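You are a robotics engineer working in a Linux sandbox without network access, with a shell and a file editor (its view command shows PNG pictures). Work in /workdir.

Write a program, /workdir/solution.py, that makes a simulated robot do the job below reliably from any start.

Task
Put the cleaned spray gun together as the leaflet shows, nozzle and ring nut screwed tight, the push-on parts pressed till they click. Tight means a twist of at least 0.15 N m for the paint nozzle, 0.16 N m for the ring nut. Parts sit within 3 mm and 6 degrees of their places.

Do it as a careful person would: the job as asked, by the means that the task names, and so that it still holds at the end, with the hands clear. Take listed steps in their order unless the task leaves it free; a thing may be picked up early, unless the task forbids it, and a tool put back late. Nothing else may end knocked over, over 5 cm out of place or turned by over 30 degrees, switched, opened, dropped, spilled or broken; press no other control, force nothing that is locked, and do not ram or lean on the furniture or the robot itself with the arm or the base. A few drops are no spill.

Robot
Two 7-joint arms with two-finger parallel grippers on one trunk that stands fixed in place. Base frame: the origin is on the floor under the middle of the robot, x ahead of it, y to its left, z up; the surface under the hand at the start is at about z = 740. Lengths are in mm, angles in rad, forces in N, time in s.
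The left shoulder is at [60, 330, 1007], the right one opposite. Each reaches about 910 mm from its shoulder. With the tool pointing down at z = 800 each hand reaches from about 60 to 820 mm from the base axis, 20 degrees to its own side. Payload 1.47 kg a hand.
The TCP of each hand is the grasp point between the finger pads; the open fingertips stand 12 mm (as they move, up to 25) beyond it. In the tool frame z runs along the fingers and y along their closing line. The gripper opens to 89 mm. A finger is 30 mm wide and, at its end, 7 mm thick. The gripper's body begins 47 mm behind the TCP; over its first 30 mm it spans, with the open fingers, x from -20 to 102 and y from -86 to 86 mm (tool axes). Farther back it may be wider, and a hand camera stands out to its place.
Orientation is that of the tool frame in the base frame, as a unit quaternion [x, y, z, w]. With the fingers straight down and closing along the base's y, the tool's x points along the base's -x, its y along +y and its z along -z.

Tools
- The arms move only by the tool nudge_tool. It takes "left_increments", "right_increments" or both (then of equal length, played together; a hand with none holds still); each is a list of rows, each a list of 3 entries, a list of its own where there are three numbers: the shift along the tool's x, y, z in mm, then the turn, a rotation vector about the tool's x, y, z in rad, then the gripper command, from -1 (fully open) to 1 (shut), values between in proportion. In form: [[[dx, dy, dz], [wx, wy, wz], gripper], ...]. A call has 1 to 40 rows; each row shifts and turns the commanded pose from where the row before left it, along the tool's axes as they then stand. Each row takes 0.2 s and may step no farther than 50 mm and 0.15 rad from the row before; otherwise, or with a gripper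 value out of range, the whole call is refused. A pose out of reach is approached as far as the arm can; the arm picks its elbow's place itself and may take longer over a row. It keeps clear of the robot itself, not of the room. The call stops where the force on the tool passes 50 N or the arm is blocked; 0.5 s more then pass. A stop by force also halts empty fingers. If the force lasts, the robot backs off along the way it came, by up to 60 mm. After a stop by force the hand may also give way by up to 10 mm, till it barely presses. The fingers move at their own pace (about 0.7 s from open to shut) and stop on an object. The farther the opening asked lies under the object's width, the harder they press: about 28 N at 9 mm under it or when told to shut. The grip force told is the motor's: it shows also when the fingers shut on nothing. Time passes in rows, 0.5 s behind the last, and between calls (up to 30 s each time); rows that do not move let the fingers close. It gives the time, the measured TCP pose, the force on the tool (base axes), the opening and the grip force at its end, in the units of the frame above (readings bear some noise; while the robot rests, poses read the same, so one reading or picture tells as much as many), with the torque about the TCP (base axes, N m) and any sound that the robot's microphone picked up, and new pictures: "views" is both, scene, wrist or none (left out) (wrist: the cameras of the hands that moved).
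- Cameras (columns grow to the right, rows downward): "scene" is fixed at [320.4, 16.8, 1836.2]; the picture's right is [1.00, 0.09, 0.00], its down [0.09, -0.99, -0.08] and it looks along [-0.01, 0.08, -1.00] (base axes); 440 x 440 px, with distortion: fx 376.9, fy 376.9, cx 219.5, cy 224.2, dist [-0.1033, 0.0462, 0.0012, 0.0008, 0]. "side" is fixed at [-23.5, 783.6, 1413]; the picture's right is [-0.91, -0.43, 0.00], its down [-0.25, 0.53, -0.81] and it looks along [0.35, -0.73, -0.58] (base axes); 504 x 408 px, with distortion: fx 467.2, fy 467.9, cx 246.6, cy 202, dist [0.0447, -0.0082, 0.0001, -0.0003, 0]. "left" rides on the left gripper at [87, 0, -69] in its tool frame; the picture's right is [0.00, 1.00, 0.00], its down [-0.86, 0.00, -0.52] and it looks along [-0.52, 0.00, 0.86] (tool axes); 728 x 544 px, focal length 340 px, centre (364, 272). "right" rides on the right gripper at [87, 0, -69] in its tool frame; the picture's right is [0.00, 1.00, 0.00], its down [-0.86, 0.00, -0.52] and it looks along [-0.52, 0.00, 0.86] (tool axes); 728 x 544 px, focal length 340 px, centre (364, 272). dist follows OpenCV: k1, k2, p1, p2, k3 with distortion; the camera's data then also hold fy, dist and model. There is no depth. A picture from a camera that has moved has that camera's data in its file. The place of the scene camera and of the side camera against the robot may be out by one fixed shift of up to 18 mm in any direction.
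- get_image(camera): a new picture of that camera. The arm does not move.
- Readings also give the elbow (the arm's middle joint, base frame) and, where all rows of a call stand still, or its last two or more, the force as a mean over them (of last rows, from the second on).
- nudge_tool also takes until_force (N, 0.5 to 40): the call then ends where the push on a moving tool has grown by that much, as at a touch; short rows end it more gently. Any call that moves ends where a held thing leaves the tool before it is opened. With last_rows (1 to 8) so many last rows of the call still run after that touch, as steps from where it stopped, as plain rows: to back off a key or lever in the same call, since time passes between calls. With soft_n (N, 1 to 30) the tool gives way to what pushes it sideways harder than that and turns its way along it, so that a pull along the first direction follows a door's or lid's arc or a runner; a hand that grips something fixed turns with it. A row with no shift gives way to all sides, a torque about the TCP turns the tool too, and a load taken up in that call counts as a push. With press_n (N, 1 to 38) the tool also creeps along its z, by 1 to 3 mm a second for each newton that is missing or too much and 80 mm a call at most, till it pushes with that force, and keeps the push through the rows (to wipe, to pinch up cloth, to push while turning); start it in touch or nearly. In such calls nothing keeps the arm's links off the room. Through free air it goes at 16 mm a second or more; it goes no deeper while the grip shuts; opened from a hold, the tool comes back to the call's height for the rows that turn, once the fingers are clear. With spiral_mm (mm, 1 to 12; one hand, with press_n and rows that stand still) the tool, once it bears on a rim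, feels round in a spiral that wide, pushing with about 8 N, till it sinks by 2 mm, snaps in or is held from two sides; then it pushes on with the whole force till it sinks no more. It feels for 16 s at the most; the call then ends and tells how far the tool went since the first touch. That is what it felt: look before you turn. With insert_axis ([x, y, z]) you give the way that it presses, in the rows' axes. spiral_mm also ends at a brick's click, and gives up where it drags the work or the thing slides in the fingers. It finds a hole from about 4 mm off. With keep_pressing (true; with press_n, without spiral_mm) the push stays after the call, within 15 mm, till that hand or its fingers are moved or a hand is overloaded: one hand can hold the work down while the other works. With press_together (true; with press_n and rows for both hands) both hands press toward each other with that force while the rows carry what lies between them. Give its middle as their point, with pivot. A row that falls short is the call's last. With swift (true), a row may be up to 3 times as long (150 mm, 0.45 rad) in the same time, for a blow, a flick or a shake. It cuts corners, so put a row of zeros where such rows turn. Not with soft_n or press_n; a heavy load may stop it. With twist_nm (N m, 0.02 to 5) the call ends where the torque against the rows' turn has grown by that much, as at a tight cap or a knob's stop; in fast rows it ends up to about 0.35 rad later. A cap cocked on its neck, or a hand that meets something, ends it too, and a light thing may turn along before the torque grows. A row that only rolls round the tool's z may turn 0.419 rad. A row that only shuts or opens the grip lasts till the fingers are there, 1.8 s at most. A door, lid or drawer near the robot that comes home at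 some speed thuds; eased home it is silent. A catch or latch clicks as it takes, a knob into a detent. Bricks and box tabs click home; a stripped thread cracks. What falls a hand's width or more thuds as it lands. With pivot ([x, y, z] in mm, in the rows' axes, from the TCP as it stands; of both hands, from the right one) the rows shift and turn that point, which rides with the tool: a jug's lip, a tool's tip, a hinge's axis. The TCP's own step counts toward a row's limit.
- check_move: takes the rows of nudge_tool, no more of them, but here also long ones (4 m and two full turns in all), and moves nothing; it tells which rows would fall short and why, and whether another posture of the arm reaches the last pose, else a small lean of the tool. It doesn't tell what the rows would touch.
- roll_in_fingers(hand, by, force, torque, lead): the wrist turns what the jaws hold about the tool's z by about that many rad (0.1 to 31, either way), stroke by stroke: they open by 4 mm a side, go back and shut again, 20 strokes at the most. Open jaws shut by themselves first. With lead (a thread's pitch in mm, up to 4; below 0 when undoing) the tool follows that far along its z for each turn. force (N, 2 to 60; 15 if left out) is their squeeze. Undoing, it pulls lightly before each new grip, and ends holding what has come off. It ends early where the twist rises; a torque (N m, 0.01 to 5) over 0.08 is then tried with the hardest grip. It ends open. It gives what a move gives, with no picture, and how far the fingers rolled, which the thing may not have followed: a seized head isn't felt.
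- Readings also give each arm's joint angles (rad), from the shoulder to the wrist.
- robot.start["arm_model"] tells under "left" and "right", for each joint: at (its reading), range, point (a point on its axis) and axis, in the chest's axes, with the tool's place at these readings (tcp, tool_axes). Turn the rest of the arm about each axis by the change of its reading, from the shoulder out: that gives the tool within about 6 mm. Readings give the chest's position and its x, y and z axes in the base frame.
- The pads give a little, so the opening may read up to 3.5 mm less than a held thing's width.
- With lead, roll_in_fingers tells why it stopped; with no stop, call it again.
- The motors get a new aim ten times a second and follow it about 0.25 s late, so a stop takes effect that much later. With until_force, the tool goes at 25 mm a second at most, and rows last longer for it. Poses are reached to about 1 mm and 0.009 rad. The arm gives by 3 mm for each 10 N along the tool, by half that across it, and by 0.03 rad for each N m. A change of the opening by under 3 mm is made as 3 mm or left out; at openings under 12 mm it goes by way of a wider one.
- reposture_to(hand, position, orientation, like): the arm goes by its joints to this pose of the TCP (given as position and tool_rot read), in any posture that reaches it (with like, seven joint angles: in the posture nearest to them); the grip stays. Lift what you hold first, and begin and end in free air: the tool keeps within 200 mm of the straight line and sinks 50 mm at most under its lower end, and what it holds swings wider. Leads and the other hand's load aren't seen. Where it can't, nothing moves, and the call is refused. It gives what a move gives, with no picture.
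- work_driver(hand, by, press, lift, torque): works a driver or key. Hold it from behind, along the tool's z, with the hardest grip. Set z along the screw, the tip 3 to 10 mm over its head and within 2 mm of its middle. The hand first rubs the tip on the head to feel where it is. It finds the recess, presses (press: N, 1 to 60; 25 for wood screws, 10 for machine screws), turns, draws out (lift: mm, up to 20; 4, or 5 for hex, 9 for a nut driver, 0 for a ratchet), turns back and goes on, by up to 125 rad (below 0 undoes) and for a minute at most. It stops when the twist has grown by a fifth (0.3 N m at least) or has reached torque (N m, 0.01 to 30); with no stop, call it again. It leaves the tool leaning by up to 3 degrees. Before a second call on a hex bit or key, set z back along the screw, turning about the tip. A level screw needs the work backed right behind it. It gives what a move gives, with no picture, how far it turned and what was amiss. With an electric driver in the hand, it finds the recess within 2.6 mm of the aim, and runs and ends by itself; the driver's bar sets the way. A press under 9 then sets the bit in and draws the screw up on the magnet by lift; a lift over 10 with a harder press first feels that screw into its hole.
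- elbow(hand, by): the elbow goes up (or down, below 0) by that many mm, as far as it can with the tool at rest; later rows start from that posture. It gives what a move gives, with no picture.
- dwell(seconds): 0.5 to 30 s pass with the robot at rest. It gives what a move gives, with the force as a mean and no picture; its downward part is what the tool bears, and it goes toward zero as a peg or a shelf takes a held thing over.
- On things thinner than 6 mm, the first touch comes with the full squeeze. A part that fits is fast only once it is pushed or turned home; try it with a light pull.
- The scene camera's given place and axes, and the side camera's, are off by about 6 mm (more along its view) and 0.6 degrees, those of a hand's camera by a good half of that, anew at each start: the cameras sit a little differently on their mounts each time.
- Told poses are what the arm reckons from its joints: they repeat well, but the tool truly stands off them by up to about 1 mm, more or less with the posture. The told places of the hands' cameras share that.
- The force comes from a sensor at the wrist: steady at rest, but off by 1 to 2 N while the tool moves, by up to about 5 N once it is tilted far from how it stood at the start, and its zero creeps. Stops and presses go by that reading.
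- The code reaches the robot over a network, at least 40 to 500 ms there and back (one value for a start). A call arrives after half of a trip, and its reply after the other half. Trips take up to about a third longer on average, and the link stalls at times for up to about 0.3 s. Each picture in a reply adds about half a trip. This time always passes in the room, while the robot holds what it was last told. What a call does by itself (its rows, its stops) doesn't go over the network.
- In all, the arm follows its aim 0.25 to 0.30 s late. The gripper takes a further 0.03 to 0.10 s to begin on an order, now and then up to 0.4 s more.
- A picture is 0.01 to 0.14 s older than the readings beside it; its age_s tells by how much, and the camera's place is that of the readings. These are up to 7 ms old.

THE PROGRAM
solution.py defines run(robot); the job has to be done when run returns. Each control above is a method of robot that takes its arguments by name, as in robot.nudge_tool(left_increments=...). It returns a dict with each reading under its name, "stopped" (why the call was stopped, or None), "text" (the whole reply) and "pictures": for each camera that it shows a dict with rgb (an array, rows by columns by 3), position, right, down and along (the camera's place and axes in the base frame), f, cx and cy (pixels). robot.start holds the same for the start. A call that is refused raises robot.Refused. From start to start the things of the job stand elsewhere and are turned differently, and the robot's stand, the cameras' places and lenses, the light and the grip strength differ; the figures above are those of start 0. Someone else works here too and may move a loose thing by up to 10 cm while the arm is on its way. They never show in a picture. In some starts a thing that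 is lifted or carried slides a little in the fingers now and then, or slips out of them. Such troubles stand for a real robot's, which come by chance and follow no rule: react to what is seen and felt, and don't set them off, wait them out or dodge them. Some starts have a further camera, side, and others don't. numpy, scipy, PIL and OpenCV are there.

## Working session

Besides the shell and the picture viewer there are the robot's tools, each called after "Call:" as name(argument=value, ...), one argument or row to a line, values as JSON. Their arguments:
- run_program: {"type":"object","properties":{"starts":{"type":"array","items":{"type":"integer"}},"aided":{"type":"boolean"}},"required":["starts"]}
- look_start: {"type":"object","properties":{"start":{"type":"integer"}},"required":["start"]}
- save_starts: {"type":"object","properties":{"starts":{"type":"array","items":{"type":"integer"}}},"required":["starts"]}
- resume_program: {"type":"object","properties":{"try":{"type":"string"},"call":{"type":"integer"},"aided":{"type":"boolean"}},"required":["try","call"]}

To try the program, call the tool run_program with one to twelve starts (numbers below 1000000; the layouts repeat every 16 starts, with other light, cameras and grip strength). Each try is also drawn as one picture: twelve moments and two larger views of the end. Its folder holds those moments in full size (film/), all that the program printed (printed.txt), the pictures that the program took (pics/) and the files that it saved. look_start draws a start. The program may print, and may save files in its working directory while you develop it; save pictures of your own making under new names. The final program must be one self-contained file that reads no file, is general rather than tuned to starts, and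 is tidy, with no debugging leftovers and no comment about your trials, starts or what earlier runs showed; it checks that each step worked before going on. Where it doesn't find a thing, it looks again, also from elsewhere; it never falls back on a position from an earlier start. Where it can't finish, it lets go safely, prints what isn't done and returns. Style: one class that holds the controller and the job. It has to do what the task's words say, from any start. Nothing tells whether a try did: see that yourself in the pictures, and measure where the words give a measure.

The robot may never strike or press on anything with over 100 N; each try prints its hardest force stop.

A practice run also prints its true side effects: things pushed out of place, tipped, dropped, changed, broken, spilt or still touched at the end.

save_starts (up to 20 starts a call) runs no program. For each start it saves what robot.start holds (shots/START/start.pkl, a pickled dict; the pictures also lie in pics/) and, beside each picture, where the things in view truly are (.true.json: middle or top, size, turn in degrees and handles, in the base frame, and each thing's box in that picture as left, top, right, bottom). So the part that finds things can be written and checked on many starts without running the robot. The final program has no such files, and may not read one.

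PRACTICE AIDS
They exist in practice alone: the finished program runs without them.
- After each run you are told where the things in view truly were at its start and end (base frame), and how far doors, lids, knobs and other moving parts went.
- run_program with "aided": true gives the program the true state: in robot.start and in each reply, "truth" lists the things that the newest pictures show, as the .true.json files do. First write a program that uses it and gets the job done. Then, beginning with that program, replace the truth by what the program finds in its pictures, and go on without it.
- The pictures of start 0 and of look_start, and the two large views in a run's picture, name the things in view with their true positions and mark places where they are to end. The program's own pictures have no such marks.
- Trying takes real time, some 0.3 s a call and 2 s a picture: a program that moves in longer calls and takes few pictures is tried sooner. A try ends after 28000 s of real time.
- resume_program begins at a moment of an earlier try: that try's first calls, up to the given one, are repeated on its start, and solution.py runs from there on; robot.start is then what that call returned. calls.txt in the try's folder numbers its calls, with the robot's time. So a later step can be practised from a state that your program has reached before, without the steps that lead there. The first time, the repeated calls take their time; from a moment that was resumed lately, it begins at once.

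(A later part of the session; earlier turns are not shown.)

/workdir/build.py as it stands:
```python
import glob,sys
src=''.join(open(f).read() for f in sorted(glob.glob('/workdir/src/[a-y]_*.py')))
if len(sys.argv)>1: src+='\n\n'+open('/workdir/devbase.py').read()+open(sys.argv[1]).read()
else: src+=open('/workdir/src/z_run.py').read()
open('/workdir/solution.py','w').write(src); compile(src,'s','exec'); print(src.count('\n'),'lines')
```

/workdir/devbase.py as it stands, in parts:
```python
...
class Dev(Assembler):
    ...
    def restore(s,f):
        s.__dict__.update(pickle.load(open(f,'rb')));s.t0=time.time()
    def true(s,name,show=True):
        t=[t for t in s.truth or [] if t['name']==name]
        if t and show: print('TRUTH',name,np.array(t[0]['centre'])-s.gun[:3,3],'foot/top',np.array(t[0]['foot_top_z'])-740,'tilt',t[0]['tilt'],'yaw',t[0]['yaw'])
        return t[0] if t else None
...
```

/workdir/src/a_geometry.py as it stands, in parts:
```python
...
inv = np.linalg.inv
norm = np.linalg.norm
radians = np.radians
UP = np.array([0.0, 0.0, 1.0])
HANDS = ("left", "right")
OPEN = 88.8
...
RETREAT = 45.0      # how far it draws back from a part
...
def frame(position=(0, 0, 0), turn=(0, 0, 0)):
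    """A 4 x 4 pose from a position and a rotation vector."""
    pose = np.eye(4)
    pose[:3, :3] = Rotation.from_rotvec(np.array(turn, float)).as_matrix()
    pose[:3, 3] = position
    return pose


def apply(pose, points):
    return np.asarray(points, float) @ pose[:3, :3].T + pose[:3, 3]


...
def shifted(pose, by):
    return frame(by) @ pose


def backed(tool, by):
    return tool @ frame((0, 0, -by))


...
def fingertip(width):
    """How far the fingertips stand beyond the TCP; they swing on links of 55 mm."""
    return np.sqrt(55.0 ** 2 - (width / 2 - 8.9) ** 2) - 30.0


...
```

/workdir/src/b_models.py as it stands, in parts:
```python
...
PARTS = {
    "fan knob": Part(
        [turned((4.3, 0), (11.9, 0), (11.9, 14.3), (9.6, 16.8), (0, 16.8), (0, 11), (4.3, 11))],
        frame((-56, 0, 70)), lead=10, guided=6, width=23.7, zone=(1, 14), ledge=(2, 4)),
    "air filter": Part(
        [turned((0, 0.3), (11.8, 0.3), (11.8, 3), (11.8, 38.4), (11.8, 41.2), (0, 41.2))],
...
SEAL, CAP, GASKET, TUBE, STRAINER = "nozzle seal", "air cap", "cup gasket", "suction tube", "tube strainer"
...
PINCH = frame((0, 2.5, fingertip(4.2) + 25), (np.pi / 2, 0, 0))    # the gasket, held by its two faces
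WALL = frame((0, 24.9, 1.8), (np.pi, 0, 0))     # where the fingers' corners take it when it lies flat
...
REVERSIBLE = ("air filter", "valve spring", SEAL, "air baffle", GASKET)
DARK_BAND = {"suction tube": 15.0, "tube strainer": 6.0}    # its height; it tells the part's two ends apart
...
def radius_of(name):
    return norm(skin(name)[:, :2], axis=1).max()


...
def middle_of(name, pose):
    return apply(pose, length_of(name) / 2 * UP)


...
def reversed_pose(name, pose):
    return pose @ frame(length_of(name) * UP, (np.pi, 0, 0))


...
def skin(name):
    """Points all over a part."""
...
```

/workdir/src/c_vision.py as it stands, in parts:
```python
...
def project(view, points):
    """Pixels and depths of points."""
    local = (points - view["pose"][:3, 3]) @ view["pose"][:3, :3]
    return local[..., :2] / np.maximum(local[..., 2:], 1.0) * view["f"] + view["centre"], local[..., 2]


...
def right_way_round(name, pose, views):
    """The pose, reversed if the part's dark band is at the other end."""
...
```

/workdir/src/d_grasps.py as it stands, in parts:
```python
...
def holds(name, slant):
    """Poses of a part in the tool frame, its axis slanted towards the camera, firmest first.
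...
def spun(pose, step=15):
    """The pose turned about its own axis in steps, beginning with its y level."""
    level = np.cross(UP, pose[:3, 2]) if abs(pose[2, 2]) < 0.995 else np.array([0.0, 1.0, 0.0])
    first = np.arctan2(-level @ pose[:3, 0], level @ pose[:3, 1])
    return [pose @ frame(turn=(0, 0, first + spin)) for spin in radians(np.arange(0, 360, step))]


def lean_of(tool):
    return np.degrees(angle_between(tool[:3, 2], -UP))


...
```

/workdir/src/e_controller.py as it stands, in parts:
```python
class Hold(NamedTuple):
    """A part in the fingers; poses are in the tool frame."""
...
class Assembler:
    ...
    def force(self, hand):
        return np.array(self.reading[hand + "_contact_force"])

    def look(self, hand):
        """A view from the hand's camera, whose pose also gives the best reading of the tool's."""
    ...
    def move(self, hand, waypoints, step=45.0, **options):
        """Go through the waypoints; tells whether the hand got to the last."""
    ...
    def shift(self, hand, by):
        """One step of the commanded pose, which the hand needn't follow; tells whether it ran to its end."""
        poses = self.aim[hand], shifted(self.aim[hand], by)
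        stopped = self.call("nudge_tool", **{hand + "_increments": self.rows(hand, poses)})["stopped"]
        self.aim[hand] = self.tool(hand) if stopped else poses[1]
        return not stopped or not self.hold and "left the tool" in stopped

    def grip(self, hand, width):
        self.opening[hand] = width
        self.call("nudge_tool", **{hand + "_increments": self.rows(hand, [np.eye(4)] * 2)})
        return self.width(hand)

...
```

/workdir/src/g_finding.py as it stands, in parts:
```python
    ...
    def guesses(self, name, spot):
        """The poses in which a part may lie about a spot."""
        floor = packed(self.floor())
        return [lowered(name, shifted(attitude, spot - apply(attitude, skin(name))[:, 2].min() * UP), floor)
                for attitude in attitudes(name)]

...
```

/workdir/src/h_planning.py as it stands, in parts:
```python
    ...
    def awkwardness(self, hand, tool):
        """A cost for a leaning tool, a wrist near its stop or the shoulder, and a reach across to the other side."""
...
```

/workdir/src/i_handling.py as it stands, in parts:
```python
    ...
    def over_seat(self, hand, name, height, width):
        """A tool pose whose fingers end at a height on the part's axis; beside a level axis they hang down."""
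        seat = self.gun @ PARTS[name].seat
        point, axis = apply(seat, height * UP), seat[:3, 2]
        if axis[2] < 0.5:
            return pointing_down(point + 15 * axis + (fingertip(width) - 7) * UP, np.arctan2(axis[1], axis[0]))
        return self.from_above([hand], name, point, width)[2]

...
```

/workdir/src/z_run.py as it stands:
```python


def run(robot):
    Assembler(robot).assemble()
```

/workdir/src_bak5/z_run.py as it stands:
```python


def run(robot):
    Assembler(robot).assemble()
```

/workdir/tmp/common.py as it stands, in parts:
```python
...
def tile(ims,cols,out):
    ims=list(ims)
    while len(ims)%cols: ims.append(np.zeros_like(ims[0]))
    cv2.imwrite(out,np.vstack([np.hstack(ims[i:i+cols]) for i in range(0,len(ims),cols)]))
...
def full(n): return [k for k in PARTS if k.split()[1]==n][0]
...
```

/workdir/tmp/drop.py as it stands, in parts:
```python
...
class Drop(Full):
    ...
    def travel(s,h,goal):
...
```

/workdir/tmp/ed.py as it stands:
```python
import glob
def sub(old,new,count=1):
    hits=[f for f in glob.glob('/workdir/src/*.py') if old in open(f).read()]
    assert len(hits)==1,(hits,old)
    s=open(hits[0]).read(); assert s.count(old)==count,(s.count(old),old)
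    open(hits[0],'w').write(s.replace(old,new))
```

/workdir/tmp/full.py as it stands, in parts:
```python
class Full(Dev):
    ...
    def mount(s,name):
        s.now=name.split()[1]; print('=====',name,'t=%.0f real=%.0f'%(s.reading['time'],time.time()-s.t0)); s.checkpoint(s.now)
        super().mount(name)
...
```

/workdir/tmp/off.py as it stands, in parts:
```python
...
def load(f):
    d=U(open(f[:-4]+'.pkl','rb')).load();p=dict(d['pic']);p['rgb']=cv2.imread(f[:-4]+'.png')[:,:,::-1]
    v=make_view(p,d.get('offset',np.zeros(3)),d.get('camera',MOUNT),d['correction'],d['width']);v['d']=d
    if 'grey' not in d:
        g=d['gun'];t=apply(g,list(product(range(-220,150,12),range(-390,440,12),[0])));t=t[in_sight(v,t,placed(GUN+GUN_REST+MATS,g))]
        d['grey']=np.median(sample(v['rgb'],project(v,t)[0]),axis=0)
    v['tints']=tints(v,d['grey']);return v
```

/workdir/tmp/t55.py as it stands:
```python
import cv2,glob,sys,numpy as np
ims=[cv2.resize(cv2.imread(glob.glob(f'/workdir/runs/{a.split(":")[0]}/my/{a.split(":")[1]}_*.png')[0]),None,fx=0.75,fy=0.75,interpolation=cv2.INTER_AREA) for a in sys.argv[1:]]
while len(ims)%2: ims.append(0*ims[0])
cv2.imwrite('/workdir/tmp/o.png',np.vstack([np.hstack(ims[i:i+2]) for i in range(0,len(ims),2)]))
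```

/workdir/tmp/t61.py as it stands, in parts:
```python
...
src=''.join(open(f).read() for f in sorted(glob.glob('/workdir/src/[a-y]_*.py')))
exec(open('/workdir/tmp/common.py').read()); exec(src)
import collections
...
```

```bash
cd /workdir; ls shots | tr '\n' ' '; python3 - <<'EOF'
import json,glob,collections,pickle
T=collections.defaultdict(dict)
for d in sorted(glob.glob('/workdir/runs/04[4-8]_start*')):
    s=int(d.split('start')[1])
    seen={}
    for f in sorted(glob.glob(d+'/my/*.pkl'))[:30]:
        for t in pickle.load(open(f,'rb'))['truth'] or []: seen.setdefault(t['name'],t)
    for n,t in seen.items(): T[n][s]=t['tilt']
for n,v in T.items(): print(n.ljust(16),' '.join('%3d'%v[s] for s in sorted(v)))
print(' '*16,' '.join('%3d'%s for s in sorted(T['air cap'])))
EOF
ls shots/* | head -20
```

```text
0 1 10 11 12 13 14 15 2 3 4 5 6 7 8 9 valve spring       0   0   0   0   0   0   0   0   0   0   0   0   0   0   0   0   0   0   0   0   0   0   0   0   0   0
valve stem         0   0   0   0   0   0   0   0   0   0   0   0   0   0   0   0   0   0   0   0   0   0   0   0   0   0
nozzle seal        0   0   0   0   0   0   0   0   0   0   0   0   0   0   0   0   0   0   0   0   0   0   0   0   0   0
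air baffle         0   0   0   0   0   0   0   0   0   0   0  15   0   0   0   0   0   0   0   0   0   0   0   0   0   0
air cap           11   0   0   0   0   0   0   0   0  11   0   0   0   0   0  12   0   0   0   0   0  11   0   0   0  11
air filter         0   0   0   0   0   0   0   0   0   0   0   0   0   0   0   0   0   0   0   0   0   0   0   0   0   0
paint nozzle     109 109  90  90  90  90  90  90  90  90  90  90  90  90 109  90  90  90  90  90  90 109  90  90  90  90
ring nut           8   0   0   0   0  12   7   0   0   0   0   0   0   0   0   0   0   0   0   0  12   8   7   0   0   0
filter cover       0   0   0   0   0   0   0   0   0   0   0   0   0   0   0   0   0   0   0   0   0   0   0   0   0   0
fan knob           0   0   0   0   0   0   0  27   0  27   0   0   0   0   0   0   0   0   0   0   0   0   0  27   0  27
cup gasket        90  90  90  90  90  90  90  90  90  90  90  90  90  90  90  90  90  90  90  90  90  90  90  90  90  90
suction tube      90  90  90  90  90  90  90  90  90  90  90  90  90  90  90  90  90  90  90  90  90  90  90  90  90  90
tube strainer     90  90  90  90  90  90  90  90  90  90  90  90  90  90  90  90  90  90  90  90  90  90  90  90  90  90
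leaflet            0   0   0   0   0   0   0   0   0   0   0   0   0   0   0   0   0   0   0   0   0   0   0   0   0   0
flow cup           0   0   0   0   0   0   0   0   0   0   0   0   0   0   0   0   0   0   0   0   0   0   0   0   0   0
paint sieve        0   0   0   0   0   0   0   0   0   0   0   0   0   0   0   0   0   0   0   0   0   0   0   0   0   0
bubble level       0   0   0   0   0   0   0   0   0   0   0   0   0   0   0   0   0   0   0   0   0   0   0   0   0   0
stopwatch          0   0   0   0
                  24  33  36  37  38  39  41  42  43  44  45  46  47  48  49  50  51  52  53  54  55  56  57  58  59  60
shots/0:
pics
start.pkl

shots/1:
pics
start.pkl

shots/10:
pics
start.pkl

shots/11:
pics
start.pkl

shots/12:
pics
start.pkl
```

```bash
cd /workdir; python3 - <<'EOF'
import glob,collections,pickle
T=collections.defaultdict(list)
for f in sorted(glob.glob('/workdir/runs/0[345]*_start*/my/*.pkl')):
    if not any(k in f for k in('approach','close_on','pick','line_up','check_seat')): continue
    try: d=pickle.load(open(f,'rb'))
    except Exception as e: continue
    for t in d['truth'] or []:
        n=t['name']
        if n in('valve spring','air filter','air baffle','nozzle seal','cup gasket') and f.endswith(n.split()[1]+'.pkl') and (t['tilt']>120 or (n!='cup gasket' and t['tilt']>60)): T[n,f.split('/')[3]].append('%s:%d'%(f.split('/')[-1][:7],t['tilt']))
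for k,v in T.items(): print(k,' '.join(v[:12]))
EOF
```

```text
('air baffle', '047_start50') 257_che:87 289_che:87 321_che:87 353_che:87 385_che:87 417_che:87 449_che:87 481_che:87 513_che:87 545_che:87 577_che:87 609_che:87
('valve spring', '047_start52') 174_app:90 180_app:90 269_app:90 272_app:90 275_app:90 278_app:90 281_app:90 282_app:90 283_clo:90
('air filter', '048_start60') 051_app:90 052_app:90 053_clo:90 054_pic:90 060_app:90 061_app:90 062_clo:91 063_pic:91 064_lin:179 065_lin:179 067_che:180
('air filter', '049_start51') 067_che:105
```

```bash
cd /workdir/tmp; cat > t62.py <<'EOF'
# zoomed raw crops round a part: PART RUN:NNN ...
exec(open('/workdir/tmp/common.py').read())
ims=[]
for a in sys.argv[1:]:
    part,run,f=a.split(':'); name=full(part)
    v=load(glob.glob(f'/workdir/runs/{run}/my/{f}_*.png')[0]);d=v['d']
    p=v['tool']@d['held'][1] if d['held'] else d['loose'].get(name,d['fitted'].get(name,d['gun']@PARTS[name].seat))
    t=[t for t in d['truth'] or [] if t['name']==name]
    allp=project(v,apply(p,skin(name)))[0]; c=(allp.min(0)+allp.max(0))/2; r=np.ptp(allp,axis=0).max()/2*1.2; size=330; s=size/(2*r)
    im=cv2.warpAffine(cv2.imread(v['file']),np.array([[s,0,size/2-s*c[0]],[0,s,size/2-s*c[1]]]),(size,size),flags=cv2.INTER_CUBIC)
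    cv2.putText(im,f'{run[4:]} {f} tilt {t[0]["tilt"] if t else None}',(4,14),0,0.45,(0,255,255),1); ims.append(im)
tile(ims,4,'/workdir/tmp/o.png')
EOF
ls ../runs/048_start60/my | grep 'filter.png' | tr '\n' ' '; echo; ls ../runs/048_start59/my | grep 'filter.png\|spring.png\|baffle.png' | tr '\n' ' '; python3 t62.py filter:048_start60:044 filter:048_start60:051 filter:048_start60:052 filter:048_start60:060 filter:048_start60:061 filter:048_start60:064 filter:048_start60:067 filter:048_start59:047
```

```text
042_overlook_filter.png 043_approach_filter.png 044_approach_filter.png 045_close_on_filter.png 046_regroup_filter.png 047_overlook_filter.png 048_overlook_filter.png 049_overlook_filter.png 050_overlook_filter.png 051_approach_filter.png 052_approach_filter.png 053_close_on_filter.png 054_pick_filter.png 055_lay_down_filter.png 056_overlook_filter.png 057_overlook_filter.png 058_overlook_filter.png 059_overlook_filter.png 060_approach_filter.png 061_approach_filter.png 062_close_on_filter.png 063_pick_filter.png 064_line_up_filter.png 065_line_up_filter.png 066_insert_filter.png 067_check_seat_filter.png 
041_overlook_filter.png 042_approach_filter.png 043_approach_filter.png 044_close_on_filter.png 045_pick_filter.png 046_line_up_filter.png 047_line_up_filter.png 048_insert_filter.png 049_check_seat_filter.png 061_overlook_spring.png 062_approach_spring.png 063_approach_spring.png 064_close_on_spring.png 065_pick_spring.png 066_line_up_spring.png 067_line_up_spring.png 068_insert_spring.png 069_check_seat_spring.png 116_overlook_baffle.png 117_approach_baffle.png 118_approach_baffle.png 119_close_on_baffle.png 120_pick_baffle.png 121_line_up_baffle.png 122_line_up_baffle.png 123_insert_baffle.png 124_check_seat_baffle.png 
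```

View /workdir/tmp/o.png

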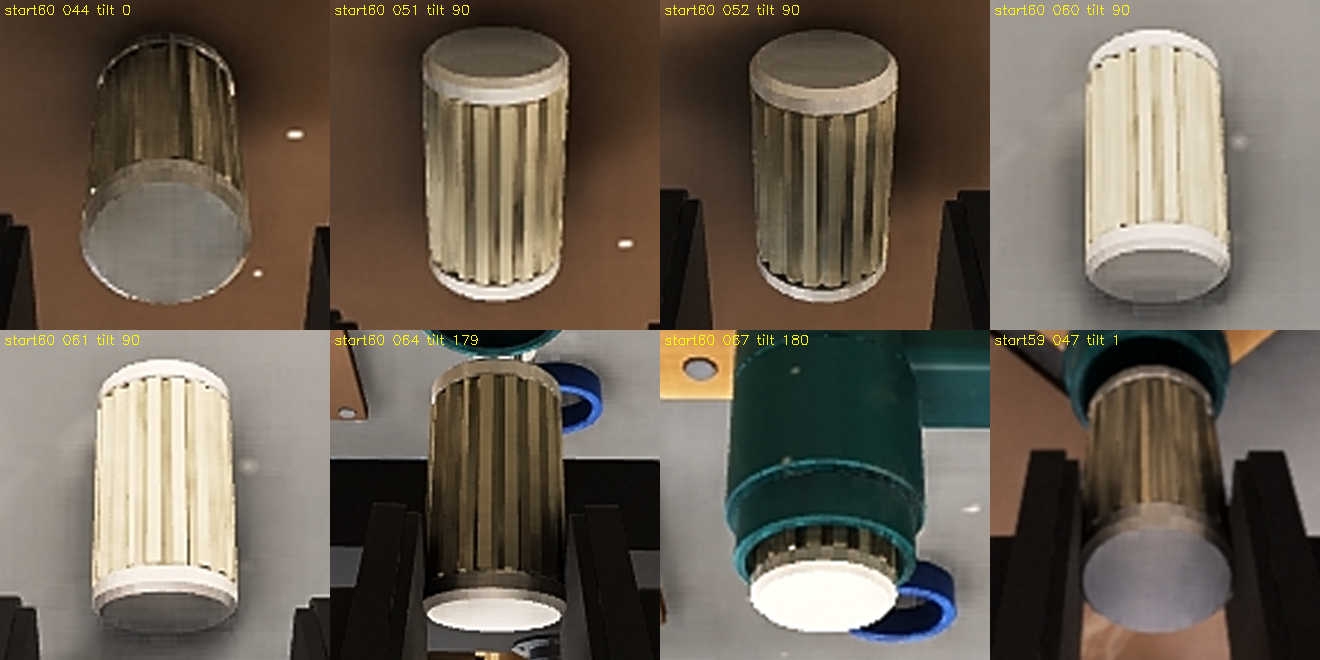

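```bash
cd /workdir/tmp; ls ../runs/048_start55/my | grep 'gasket.png' | tr '\n' ' '; echo; ls ../runs/054_start55/my | grep 'gasket.png' | tr '\n' ' '; ls ../runs/048_start59/my | grep 'seal.png' | tr '\n' ' '; python3 t62.py gasket:048_start55:$(ls ../runs/048_start55/my | grep 'check_seat_gasket.png' | tail -1 | cut -c1-3) gasket:054_start55:$(ls ../runs/054_start55/my | grep 'check_seat_gasket.png' | tail -1| cut -c1-3) baffle:048_start59:118 baffle:048_start59:122 spring:048_start59:063 spring:048_start59:067 spring:047_start52:282 spring:047_start52:180
```

```text
159_overlook_gasket.png 160_approach_gasket.png 161_approach_gasket.png 162_close_on_gasket.png 163_pick_gasket.png 164_line_up_gasket.png 165_line_up_gasket.png 166_insert_gasket.png 167_check_seat_gasket.png 168_press_gasket.png 169_check_seat_gasket.png 
159_overlook_gasket.png 160_approach_gasket.png 161_approach_gasket.png 162_close_on_gasket.png 163_pick_gasket.png 164_line_up_gasket.png 165_line_up_gasket.png 166_insert_gasket.png 167_check_seat_gasket.png 168_press_gasket.png 169_press_gasket.png 170_check_seat_gasket.png 171_regroup_gasket.png 172_regroup_gasket.png 173_check_seat_gasket.png 079_overlook_seal.png 080_approach_seal.png 081_approach_seal.png 082_overlook_seal.png 083_overlook_seal.png 084_overlook_seal.png 085_overlook_seal.png 086_approach_seal.png 087_approach_seal.png 088_thread_seal_seal.png 089_check_seat_seal.png 090_views_round_seal.png 091_views_round_seal.png 092_close_on_seal.png 093_pick_seal.png 094_line_up_seal.png 095_line_up_seal.png 096_insert_seal.png 097_check_seat_seal.png 098_views_round_seal.png 099_views_round_seal.png 100_press_seal.png 101_check_seat_seal.png 102_views_round_seal.png 103_views_round_seal.png 
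```

View /workdir/tmp/o.png

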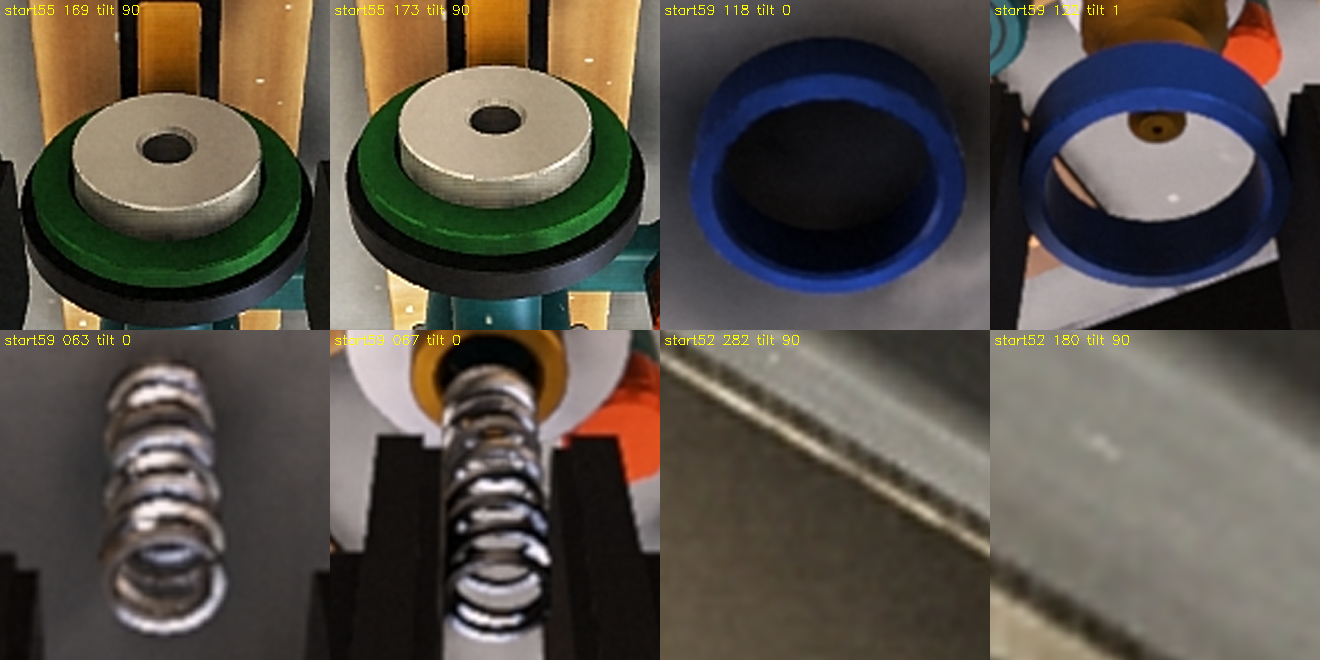

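```bash
cd /workdir/tmp; cat > e14.py <<'EOF'
from ed import sub
sub('''REVERSIBLE = ("air filter", "valve spring", SEAL, "air baffle", GASKET)''','''ENDS_ALIKE = ("air filter", "valve spring", SEAL, "air baffle", GASKET)''')
sub('''    ends = [0] if name in REVERSIBLE else''','''    ends = [0] if name in ENDS_ALIKE else''')
sub('''            if name not in REVERSIBLE and name not in DARK_BAND:''','''            if name not in ENDS_ALIKE and name not in DARK_BAND:''')
sub('''        for way_up in [pose, reversed_pose(name, pose)] if name in REVERSIBLE else [pose]:
            for slant in (0, 45, 55) if name == GASKET else range(-90, 91, 15) if direct else range(-180, 180, 15):
                for turned_pose in spun(way_up):
                    tool = turned_pose @ inv(holds(name, slant)[0][0])
                    if lean_of(tool) < 62:
                        options += [(self.awkwardness(hand, tool), (hand, slant, turned_pose)) for hand in HANDS]
''','''        for slant in (0, 180, 45, 55) if name == GASKET else range(-90, 91, 15) if direct else range(-180, 180, 15):
            for turned_pose in spun(pose):
                tool = turned_pose @ inv(holds(name, slant)[0][0])
                if lean_of(tool) < 62:
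                    options += [(self.awkwardness(hand, tool), (hand, slant, turned_pose)) for hand in HANDS]
''')
sub('''    if name == GASKET:
        pose = frame((-15, 0, fingertip(8)), (0, -radians(slant), 0)) @ inv(WALL) if slant else PINCH
        return pose[None], np.ones(1), np.array([not slant])
''','''    if name == GASKET:    # by its faces, with the camera to either side, or slantwise by its wall
        by_faces = slant in (0, 180)
        pose = (frame(turn=radians(slant) * UP) @ PINCH if by_faces
                else frame((-15, 0, fingertip(8)), (0, -radians(slant), 0)) @ inv(WALL))
        return pose[None], np.ones(1), np.array([by_faces])
''')
sub('''def right_way_round(name, pose, views):
    """The pose, reversed if the part's dark band is at the other end."""
    if name not in DARK_BAND:
        return pose
    poses = pose, reversed_pose(name, pose)
''','''def right_way_round(name, pose, last, views):
    """The pose, reversed if the part's dark band is at the other end.

    A part whose ends look alike is taken to be upright, to lie much as it last did, or to have toppled over.
    """
    poses = pose, reversed_pose(name, pose)
    if name in ENDS_ALIKE:
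        away = (middle_of(name, pose) - middle_of(name, last)) * (1, 1, 0)
        return poses[int(pose[:3, 2] @ (3 * UP + 2 * last[:3, 2] + away / (norm(away) + 10)) < 0)]
    if name not in DARK_BAND:
        return pose
''')
sub('''        found = [(0.0, guesses[0])]
''','''        last = self.gun @ PARTS[name].seat if self.strayed[name] is None else self.strayed[name]
        found = [(0.0, guesses[0])]
''')
sub('''right_way_round(name, pose, views)
            points''','''right_way_round(name, pose, last, views)
            points''')
sub('''    def make_fast(self, hand, name):''','''    def pull_gasket_off(self, hand):
        """Draw the gasket off by its rim; it clicks one way round only, so it is to go on the other way."""
        pose, axis = self.loose[GASKET], (self.gun @ PARTS[GASKET].seat)[:3, 2]
        width = 2 * radius_of(GASKET)
        tool = self.over_seat(hand, GASKET, 1.3, width)
        self.travel(hand, backed(tool, RETREAT))
        for by in (max(6 - (inv(self.gun @ PARTS[GASKET].seat) @ pose)[2, 3], 1), 22):
            self.grip(hand, width + 10)
            self.move(hand, [tool], 4, until_force=3)
            self.grip(hand, width - 3)
            held = inv(self.look(hand)["tool"]) @ pose
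            self.move(hand, [shifted(self.aim[hand], by * axis)], 1.5, until_force=20)
            pose = self.aim[hand] @ held
        held = reversed_pose(GASKET, held)
        self.hold, self.tries = Hold(GASKET, held, held, 0.0), 0
        del self.loose[GASKET]

    def make_fast(self, hand, name):''')
sub('''                self.loose[name] = self.fitted.pop(name)
                raise''','''                self.loose[name] = self.fitted.pop(name)
                if name == GASKET:
                    self.pull_gasket_off(hand)
                raise''')
EOF
python3 e14.py; cd ..; grep -n REVERSIBLE src/*; cat > tmp/x2.py <<'EOF'
exec(open('/workdir/tmp/full.py').read().split('def run(')[0])
def run(robot):
    j=Full(robot); j.restore('/workdir/runs/048_start55/my/ck_gasket.ck'); j.reading=dict(robot.start); name=GASKET
    j.loose[name]=reversed_pose(name,j.loose[name])
    try: j.mount(name)
    except Setback as e: print(e)
    sys.stdout=j.out
EOF
python3 build.py tmp/x2.py
```

```text
2072 lines
```

Call:
resume_program(
  try="048_start55",
  call=493,
  aided=true,
)

```text
start 55: the program ran to its end; ended at 2072 s after 751 calls; force stops 0; side effects: none; picture: runs/055_start55/film.png
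truly, at the start (base frame, mm): valve spring middle [313.0, -39.0, 758.0], turned 94.0 degrees; valve stem middle [353.0, 118.0, 766.0], turned 123.0 degrees; nozzle seal middle [325.0, 390.0, 757.0], turned -90.0 degrees; air baffle middle [561.0, 419.0, 752.0], turned 58.0 degrees; air cap middle [530.0, 344.0, 767.0], turned -26.0 degrees; air filter middle [633.0, 424.0, 761.0], turned 70.0 degrees; paint nozzle middle [383.0, 179.0, 754.0], turned 69.0 degrees; ring nut middle [550.0, 219.0, 760.0], turned 51.0 degrees; filter cover middle [381.0, 284.0, 756.0], turned -179.0 degrees; fan knob middle [405.0, 34.0, 748.0], turned 120.0 degrees; cup gasket middle [523.0, -167.0, 775.0], turned -180.0 degrees; suction tube middle [414.0, -160.0, 763.0], turned 0.0 degrees; tube strainer middle [331.0, -164.0, 764.0], turned 180.0 degrees
truly, at the end (base frame, mm): air cap middle [475.0, 110.0, 898.0], turned -90.0 degrees; paint nozzle middle [475.0, 110.0, 890.0], turned 41.0 degrees; ring nut middle [475.0, 110.0, 872.0], turned 25.0 degrees; filter cover middle [475.0, 170.0, 827.0], turned 136.0 degrees; fan knob middle [419.0, 110.0, 819.0], turned 135.0 degrees; cup gasket middle [475.0, 26.0, 839.0], turned 171.0 degrees; suction tube middle [414.0, -160.0, 763.0], turned 0.0 degrees; tube strainer middle [331.0, -164.0, 764.0], turned 180.0 degrees; leaflet middle [749.0, 70.0, 873.0], turned -87.0 degrees; bubble level middle [330.0, 610.0, 759.0], turned -90.0 degrees; paint sieve middle [410.0, 610.0, 762.0], turned -90.0 degrees; flow cup middle [510.0, 610.0, 781.0], turned -90.0 degrees
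```

```bash
cd /workdir; grep -v '^look\|watch\|>> nudge' runs/055_start55/log.txt | cut -c1-160 | sed -n '/pushed/,$p' | tail -n +14 | head -90
```

```text
  TRUE seat miss [-1.09  1.29 -1.6 ] tilt 90 yaw 0.0
  seat cup gasket score 0.68 height 0.4 tilt 0.5 [ 0.24 -0.38] yaw 0.0
move right True [476.11  20.71 899.82] [-0.17  0.57  0.36] [-0.2 -0.2  0. ]   
grip right 67.9 68.0 0.1 [-0.1 -0.1  0.1]
move right True [476.11  20.71 854.82] [0.03 0.97 0.06] [-0.2  0.   0.2] {'until_force': 3}  
grip right 54.9 58.0 6.5 [ 0.1 -0.1  0.2]
move right True [475.95  15.88 854.99] [ 0.19 -0.18 -0.5 ] [-0.3  0.   0.1] {'until_force': 20}  
grip right 67.9 68.4 0.2 [-0.2 -0.1  0.2]
move right True [476.11  20.71 854.82] [ 0.42 -0.41 -0.03] [-0.2  0.  -0.1] {'until_force': 3}  
grip right 54.9 58.0 8.0 [-0.2  0.   0.1]
move right True [476.52  -1.71 854.78] [ 0.06 -0.6   0.4 ] [-0.1 -0.2 -0.1] {'until_force': 20}  
SETBACK cup gasket it doesn't click
grip right 63.4 63.6 0.0 [-0.5  0.1 -0.1]
move right True [476.11  -2.04 885.27] [-0.85 -0.07  0.1 ] [-0.3 -0.1 -0.1]   
move right True [476.12  17.41 900.61] [-0.36 -0.03 -0.04] [-0.1  0.   0.2]   
grip right 88.8 88.8 0.2 [-0.1  0.   0.1]
  TRUE seat miss [-1.09 -8.71 -1.6 ] tilt 90 yaw 6.0
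  seat cup gasket score 0.67 height 9.8 tilt 0.6 [ 0.25 -0.44] yaw -0.0
grip right 46 46.4 0.0 [-0.2 -0.3  0.3]
move right True [476.14   2.21 856.77] [ 0.39 -0.41  0.33] [-0.3  0.1  0.1]   
move right False [476.12  19.41 856.77] [ 0.01 -2.27 -0.69] [-0.1 -0.3  0.1] {'until_force': 2.5} stopped in row 18 (right hand): the force on the tool changed 
   pushed 0.6 [-12.7 -35.7  11.7] False
move right True [476.13  17.25 856.08] [ 0.3  0.  -0.2] [-0.4 -0.1  0.2]   
move right True [476.14  11.25 856.08] [ 0.29 -0.1   0.6 ] [-0.2  0.2 -0.1]   
move right True [475.88  11.5  901.07] [-0.05 -0.25 -0.8 ] [-0.3  0.  -0.3]   
grip right 46 46.0 0.1 [-0.3  0.   0.1]
grip right 46 46.0 0.0 [-0.1 -0.1 -0.2]
move right True [476.14   2.21 856.77] [-0.12  0.23 -0.69] [-0.7  0.3  0.3]   
move right False [476.12  19.41 856.77] [ 0.76 -2.22  0.6 ] [ 0.2 -0.5 -0.2] {'until_force': 2.5} stopped in row 19 (right hand): the force on the tool changed 
   pushed 0.5 [-10.9 -32.8  11.6] False
move right True [476.88  17.2  857.37] [-0.8 -0.1 -0.1] [ 0.4 -0.5 -0.2]   
move right True [476.89  11.2  857.37] [-0.51  0.3   0.1 ] [-0.2  0.2 -0.2]   
move right True [476.89  11.32 902.37] [-0.31 -0.53  0.3 ] [-0.2  0.3 -0.1]   
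grip right 46 46.0 0.0 [-0.3  0.2  0.1]
  TRUE seat miss [-1.09  1.29 -1.6 ] tilt 90 yaw -1.0
  seat cup gasket score 0.69 height 0.5 tilt 0.5 [ 0.19 -0.36] yaw -0.0
move right True [476.11  20.71 899.82] [-0.69  0.08 -0.36] [-0.3  0.2  0.2]   
grip right 67.9 68.0 0.1 [-0.3  0.2  0. ]
move right True [476.11  20.71 854.82] [ 0.01 -0.22 -0.46] [-0.2  0.  -0.1] {'until_force': 3}  
grip right 54.9 58.0 6.7 [-0.4 -0.1 -0.1]
move right True [476.44  14.86 854.14] [0.19 0.32 0.  ] [-0.3  0.3  0.5] {'until_force': 20}  
grip right 67.9 68.4 0.2 [-0.4  0.1  0.3]
move right True [476.11  20.71 854.82] [0.11 0.06 0.32] [-0.2  0.   0.1] {'until_force': 3}  
grip right 54.9 58.0 8.0 [0.  0.  0.1]
move right True [475.76  -1.61 854.86] [ 0.16  0.3  -0.2 ] [-0.4  0.3  0. ] {'until_force': 20}  
SETBACK cup gasket it doesn't click
grip right 63.4 63.2 0.1 [-0.3  0.2  0. ]
move right True [475.77  -1.14 884.78] [-0.08  0.03  0.5 ] [-0.4 -0.1  0.1]   
move right True [476.12  17.41 900.61] [-0.33  0.17 -0.24] [-0.2  0.  -0.1]   
grip right 88.8 88.8 0.0 [-0.4  0.1 -0.2]
  TRUE seat miss [-1.09 -8.71 -1.6 ] tilt 90 yaw 179.0
  seat cup gasket score 0.66 height 10.2 tilt 0.5 [-0.19 -0.52] yaw -0.0
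grip right 46 46.0 0.0 [-0.4  0.  -0.3]
move right True [476.14   2.21 856.77] [ 0.65 -0.19  0.26] [-0.5  0.1  0.4]   
move right False [476.12  19.41 856.77] [-0.42 -2.22 -0.28] [-0.2 -0.4  0.1] {'until_force': 2.5} stopped in row 19 (right hand): the force on the tool changed 
   pushed 0.7 [-10.6 -34.3  10.5] False
move right True [475.7   17.39 856.49] [0.5 0.  0.1] [-0.4 -3.   0.7]   
move right True [475.71  11.39 856.49] [0.19 0.1  0.6 ] [-0.3 -0.1  0.1]   
move right True [475.58  11.39 901.49] [-0.88 -0.6   0.7 ] [-0.2 -0.3  0.3]   
grip right 46 46.0 0.1 [-0.1  0.1  0.1]
grip right 46 46.0 0.0 [-0.2 -0.1  0.2]
move right True [476.14   2.21 856.77] [ 0.36 -0.52 -0.38] [0.  0.  0.8]   
move right False [476.12  19.41 856.77] [-0.39 -1.91  0.43] [-0.2 -0.5 -0.2] {'until_force': 2.5} stopped in row 19 (right hand): the force on the tool changed 
   pushed 0.6 [-11.6 -32.8  11.6] False
move right True [475.73  17.6  857.2 ] [ 0.2  0.  -0.1] [ 0.3 -0.5 -0.2]   
move right True [475.74  11.6  857.2 ] [-0.51  0.4   0.4 ] [-0.3  0.1  0. ]   
move right True [475.61  11.6  902.2 ] [ 0.32 -0.2   0.6 ] [-0.3  0.   0.4]   
grip right 46 46.0 0.1 [-0.2  0.  -0.3]
  TRUE seat miss [-1.09  1.29 -1.6 ] tilt 90 yaw -180.0
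  seat cup gasket score 0.70 height 0.5 tilt 0.5 [-0.15 -0.35] yaw -0.0
move right True [476.11  20.71 899.82] [-0.91  0.26 -0.26] [-0.2 -0.1 -0.1]   
grip right 67.9 68.0 0.1 [-0.1 -0.1  0. ]
move right True [476.11  20.71 854.82] [-0.61 -0.24 -0.66] [0.  0.1 0.1] {'until_force': 3}  
grip right 54.9 57.6 5.9 [ 0.   0.  -0.1]
move right True [475.91  14.96 853.99] [0.59 0.63 0.2 ] [-0.8  0.9  0.7] {'until_force': 20}  
grip right 67.9 68.4 0.1 [-0.1  0.5  0. ]
move right True [476.11  20.71 854.82] [ 0.09  0.18 -0.73] [-0.3  0.   0. ] {'until_force': 3}  
grip right 54.9 57.6 7.6 [-0.1  0.   0. ]
move right True [475.87  -0.67 854.53] [-0.94  0.1  -0.1 ] [0.  0.2 0.1] {'until_force': 20}  
SETBACK cup gasket it doesn't click
grip right 63.4 63.2 0.0 [0.1 0.1 0.1]
move right True [474.85  -0.82 884.21] [ 0.12 -0.26 -0.1 ] [0.  0.  0.1]   
move right True [476.12  17.41 900.61] [0.25 0.   0.  ] [ 0.   0.3 -0.2]   
grip right 88.8 88.8 0.0 [-0.2  0.2 -0.2]
  TRUE seat miss [-1.09 -8.71 -1.6 ] tilt 89 yaw 170.0
  seat cup gasket score 0.67 height 9.8 tilt 1.1 [-0.16 -0.42] yaw 0.0
grip right 46 46.4 0.1 [-0.2  0.1 -0.1]
move right True [476.14   2.21 856.77] [-0.2  -0.32 -0.39] [ 0.   0.3 -0.1]   
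move right False [476.12  19.41 856.77] [ 0.28 -1.62  0.22] [ 0.  -0.4  0.2] {'until_force': 2.5} stopped in row 19 (right hand): the force on the tool changed 
   pushed 0.6 [-10.7 -35.1  12.2] False
```

```bash
cd /workdir; grep -n '' runs/055_start55/log.txt | sed -n '/grip right 67.9/,/SETBACK/p' | head -18 | cut -c1-220; cd tmp; python3 t55.py 055_start55:171 055_start55:172 055_start55:173 055_start55:174
```

```text
72:grip right 67.9 68.0 0.1 [-0.1 -0.1  0.1]
73:move right True [476.11  20.71 854.82] [0.03 0.97 0.06] [-0.2  0.   0.2] {'until_force': 3}  
74:grip right 54.9 58.0 6.5 [ 0.1 -0.1  0.2]
75:look right my/171_pull_gasket_off_gasket bias [ 1.14 -1.2  -0.31]
76:move right True [475.95  15.88 854.99] [ 0.19 -0.18 -0.5 ] [-0.3  0.   0.1] {'until_force': 20}  
77:grip right 67.9 68.4 0.2 [-0.2 -0.1  0.2]
78:move right True [476.11  20.71 854.82] [ 0.42 -0.41 -0.03] [-0.2  0.  -0.1] {'until_force': 3}  
79:grip right 54.9 58.0 8.0 [-0.2  0.   0.1]
80:look right my/172_pull_gasket_off_gasket bias [ 1.18 -1.31 -0.22]
81:   >> nudge_tool stopped in row 7 (right hand): the held thing left the tool; the commanded pose is now the measured one
82:move right True [476.52  -1.71 854.78] [ 0.06 -0.6   0.4 ] [-0.1 -0.2 -0.1] {'until_force': 20}  
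83:SETBACK cup gasket it doesn't click
117:grip right 67.9 68.0 0.1 [-0.3  0.2  0. ]
118:move right True [476.11  20.71 854.82] [ 0.01 -0.22 -0.46] [-0.2  0.  -0.1] {'until_force': 3}  
119:grip right 54.9 58.0 6.7 [-0.4 -0.1 -0.1]
120:look right my/178_pull_gasket_off_gasket bias [ 1.53 -0.92 -0.26]
121:move right True [476.44  14.86 854.14] [0.19 0.32 0.  ] [-0.3  0.3  0.5] {'until_force': 20}  
122:grip right 67.9 68.4 0.2 [-0.4  0.1  0.3]
```

View /workdir/tmp/o.png

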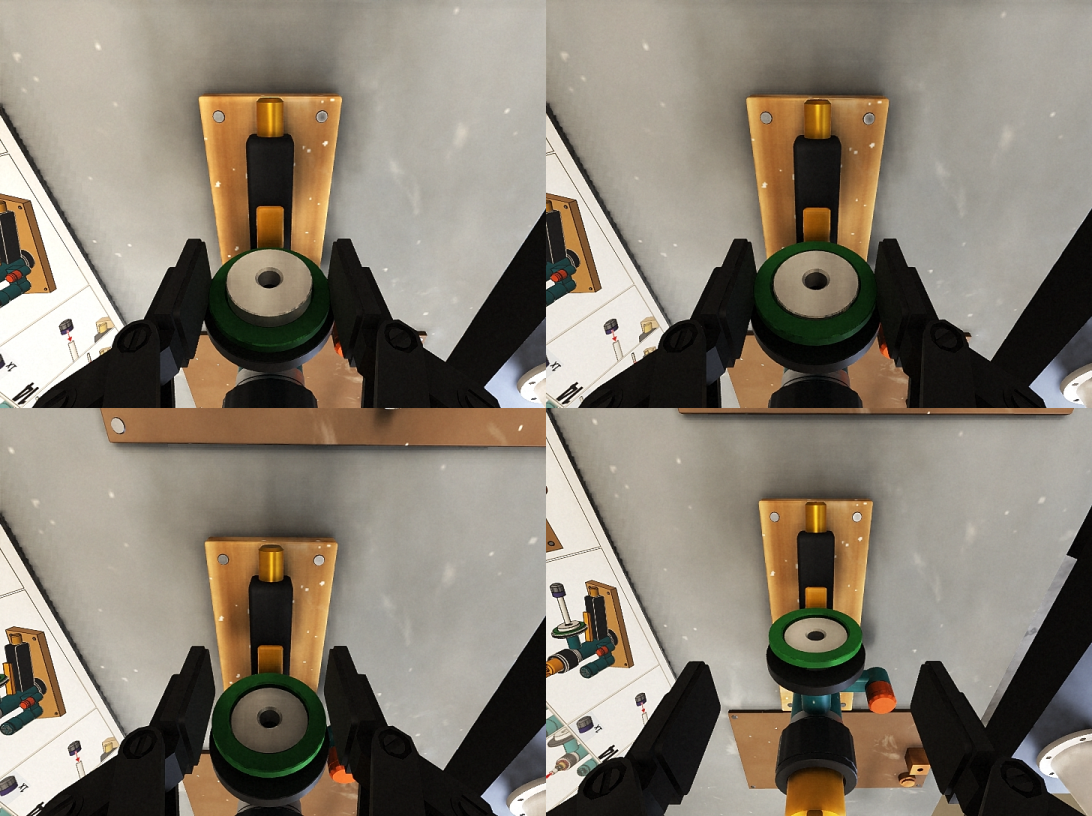

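```bash
cd /workdir; grep get_image runs/055_start55/calls.txt | awk '$1>493' | head -14 | tr '\n' ';'; cat > tmp/x1.py <<'EOF'
exec(open('/workdir/tmp/full.py').read().split('def run(')[0])
def run(robot):
    j=Full(robot); j.restore('/workdir/runs/048_start55/my/ck_gasket.ck'); j.reading=dict(robot.start); h=j.hand='right'; name=GASKET; j.clicked=False
    j.parked={'left'}; j.loose.pop(name); j.look(h); j.opening[h]=OPEN
    axis=(j.gun@PARTS[name].seat)[:3,2]
    tool=j.over_seat(h,name,1.3,58); j.grip(h,68); j.travel(h,backed(tool,40)); j.move(h,[tool],4,until_force=3); j.grip(h,55); j.look(h); j.true(name)
    j.move(h,[shifted(j.aim[h],5.5*axis)],1.5,until_force=20); j.grip(h,68); j.move(h,[tool],4); j.grip(h,49); j.look(h); j.true(name)
    j.move(h,[shifted(j.aim[h],0.9*UP)])
    for k in range(8):
        j.shift(h,1.5*axis); print(k,j.force(h),j.reading[h+'_ft_torque'],j.width(h)); j.truth=j.reading.get('truth'); a=j.aim[h]; j.look(h); j.aim[h]=a; j.true(name)
    sys.stdout=j.out
EOF
python3 build.py tmp/x1.py
```

```text
499 1049.0 s get_image;502 1053.7 s get_image;504 1055.8 s get_image;508 1061.5 s get_image;510 1064.9 s get_image;513 1072.2 s get_image;515 1074.1 s get_image;518 1079.1 s get_image;521 1083.0 s get_image;524 1094.1 s get_image;547 1124.3 s get_image;569 1153.2 s get_image;574 1161.8 s get_image;579 1168.2 s get_image;2076 lines
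```

Call:
resume_program(
  try="055_start55",
  call=569,
  aided=true,
)

```text
start 55: the program ran to its end; ended at 1184 s after 28 calls; force stops 0; side effects: hg gasket is still touched; picture: runs/056_start55/film.png
truly, at the start (base frame, mm): valve spring middle [313.0, -39.0, 758.0], turned 94.0 degrees; valve stem middle [353.0, 118.0, 766.0], turned 123.0 degrees; nozzle seal middle [325.0, 390.0, 757.0], turned -90.0 degrees; air baffle middle [561.0, 419.0, 752.0], turned 58.0 degrees; air cap middle [530.0, 344.0, 767.0], turned -26.0 degrees; air filter middle [633.0, 424.0, 761.0], turned 70.0 degrees; paint nozzle middle [383.0, 179.0, 754.0], turned 69.0 degrees; ring nut middle [550.0, 219.0, 760.0], turned 51.0 degrees; filter cover middle [381.0, 284.0, 756.0], turned -179.0 degrees; fan knob middle [405.0, 34.0, 748.0], turned 120.0 degrees; cup gasket middle [523.0, -167.0, 775.0], turned -180.0 degrees; suction tube middle [414.0, -160.0, 763.0], turned 0.0 degrees; tube strainer middle [331.0, -164.0, 764.0], turned 180.0 degrees
truly, at the end (base frame, mm): air cap middle [475.0, 110.0, 898.0], turned -90.0 degrees; paint nozzle middle [475.0, 110.0, 890.0], turned 41.0 degrees; ring nut middle [475.0, 110.0, 872.0], turned 25.0 degrees; filter cover middle [475.0, 170.0, 827.0], turned 136.0 degrees; fan knob middle [419.0, 110.0, 819.0], turned 135.0 degrees; cup gasket middle [475.0, 26.0, 840.0], turned 0.0 degrees; suction tube middle [414.0, -160.0, 763.0], turned 0.0 degrees; tube strainer middle [331.0, -164.0, 764.0], turned 180.0 degrees; leaflet middle [749.0, 70.0, 873.0], turned -87.0 degrees; bubble level middle [330.0, 610.0, 759.0], turned -90.0 degrees; paint sieve middle [410.0, 610.0, 762.0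], turned -90.0 degrees; flow cup middle [510.0, 610.0, 781.0], turned -90.0 degrees
```

```bash
cd /workdir; grep -v '^look' runs/056_start55/log.txt | cut -c1-200
```

```text
grip right 68 68.0 0.1 [-0.2  0.2  0.1]
move right True [476.11  20.71 894.8 ] [0.03 0.58 0.38] [-0.1  0.1  0.2]   
move right True [476.11  20.71 854.8 ] [0.23 0.08 0.68] [-0.4  0.5  0.4] {'until_force': 3}  
grip right 55 57.6 6.4 [0.  0.1 0.1]
TRUTH cup gasket [ -0.97 -73.01  98.4 ] foot/top [ 68. 129.] tilt 90 yaw 0.0
move right True [476.19  15.7  855.2 ] [-0.11  0.2  -0.5 ] [-0.7  0.6  0.3] {'until_force': 20}  
grip right 68 68.0 0.0 [-0.2  0.2  0.1]
move right True [476.11  20.71 854.8 ] [ 0.16 -0.01  0.4 ] [-0.2  0.1  0.3]   
grip right 49 58.0 27.7 [-0.4  0.1  0.2]
TRUTH cup gasket [ -0.97 -78.01  98.4 ] foot/top [ 69. 130.] tilt 90 yaw -1.0
move right True [476.35  20.49 856.19] [ 0.   0.  -0.9] [-0.2 -0.1  0.1]   
0 [-0.5  0.2  0.3] [0.03, 0.02, 0.02] 58.0
TRUTH cup gasket [ -0.97 -79.01  98.4 ] foot/top [ 69. 130.] tilt 90 yaw -1.0
1 [0.  0.1 0.3] [0.01, -0.02, 0.02] 58.0
TRUTH cup gasket [ -0.97 -82.01  98.4 ] foot/top [ 69. 130.] tilt 90 yaw -2.0
2 [-0.3  0.   0.1] [0.0, -0.01, 0.02] 58.0
TRUTH cup gasket [ -0.97 -82.01  98.4 ] foot/top [ 69. 130.] tilt 90 yaw -2.0
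3 [-2.2  0.5  2. ] [0.02, -0.08, 0.05] 54.0
TRUTH cup gasket [ -0.97 -83.01  99.4 ] foot/top [ 69. 130.] tilt 90 yaw 1.0
4 [-0.6  2.7 -1.5] [0.02, -0.09, -0.02] 49.6
TRUTH cup gasket [ -0.97 -83.01  99.4 ] foot/top [ 66. 134.] tilt 90 yaw 0.0
   >> nudge_tool stopped in row 1 (right hand): the held thing left the tool; the commanded pose is now the measured one
5 [-1.   1.2 -2. ] [0.02, -0.01, 0.02] 49.6
TRUTH cup gasket [ -0.97 -83.01  99.4 ] foot/top [ 64. 136.] tilt 90 yaw 0.0
6 [-0.8  1.6  0.2] [0.04, -0.03, 0.02] 50.0
TRUTH cup gasket [ -0.97 -83.01  99.4 ] foot/top [ 64. 136.] tilt 90 yaw 0.0
   >> nudge_tool stopped in row 1 (right hand): the held thing left the tool; the commanded pose is now the measured one
7 [-1.5  0.7  0.1] [0.07, 0.0, 0.01] 50.4
TRUTH cup gasket [ -0.97 -83.01  99.4 ] foot/top [ 64. 136.] tilt 90 yaw 0.0
```

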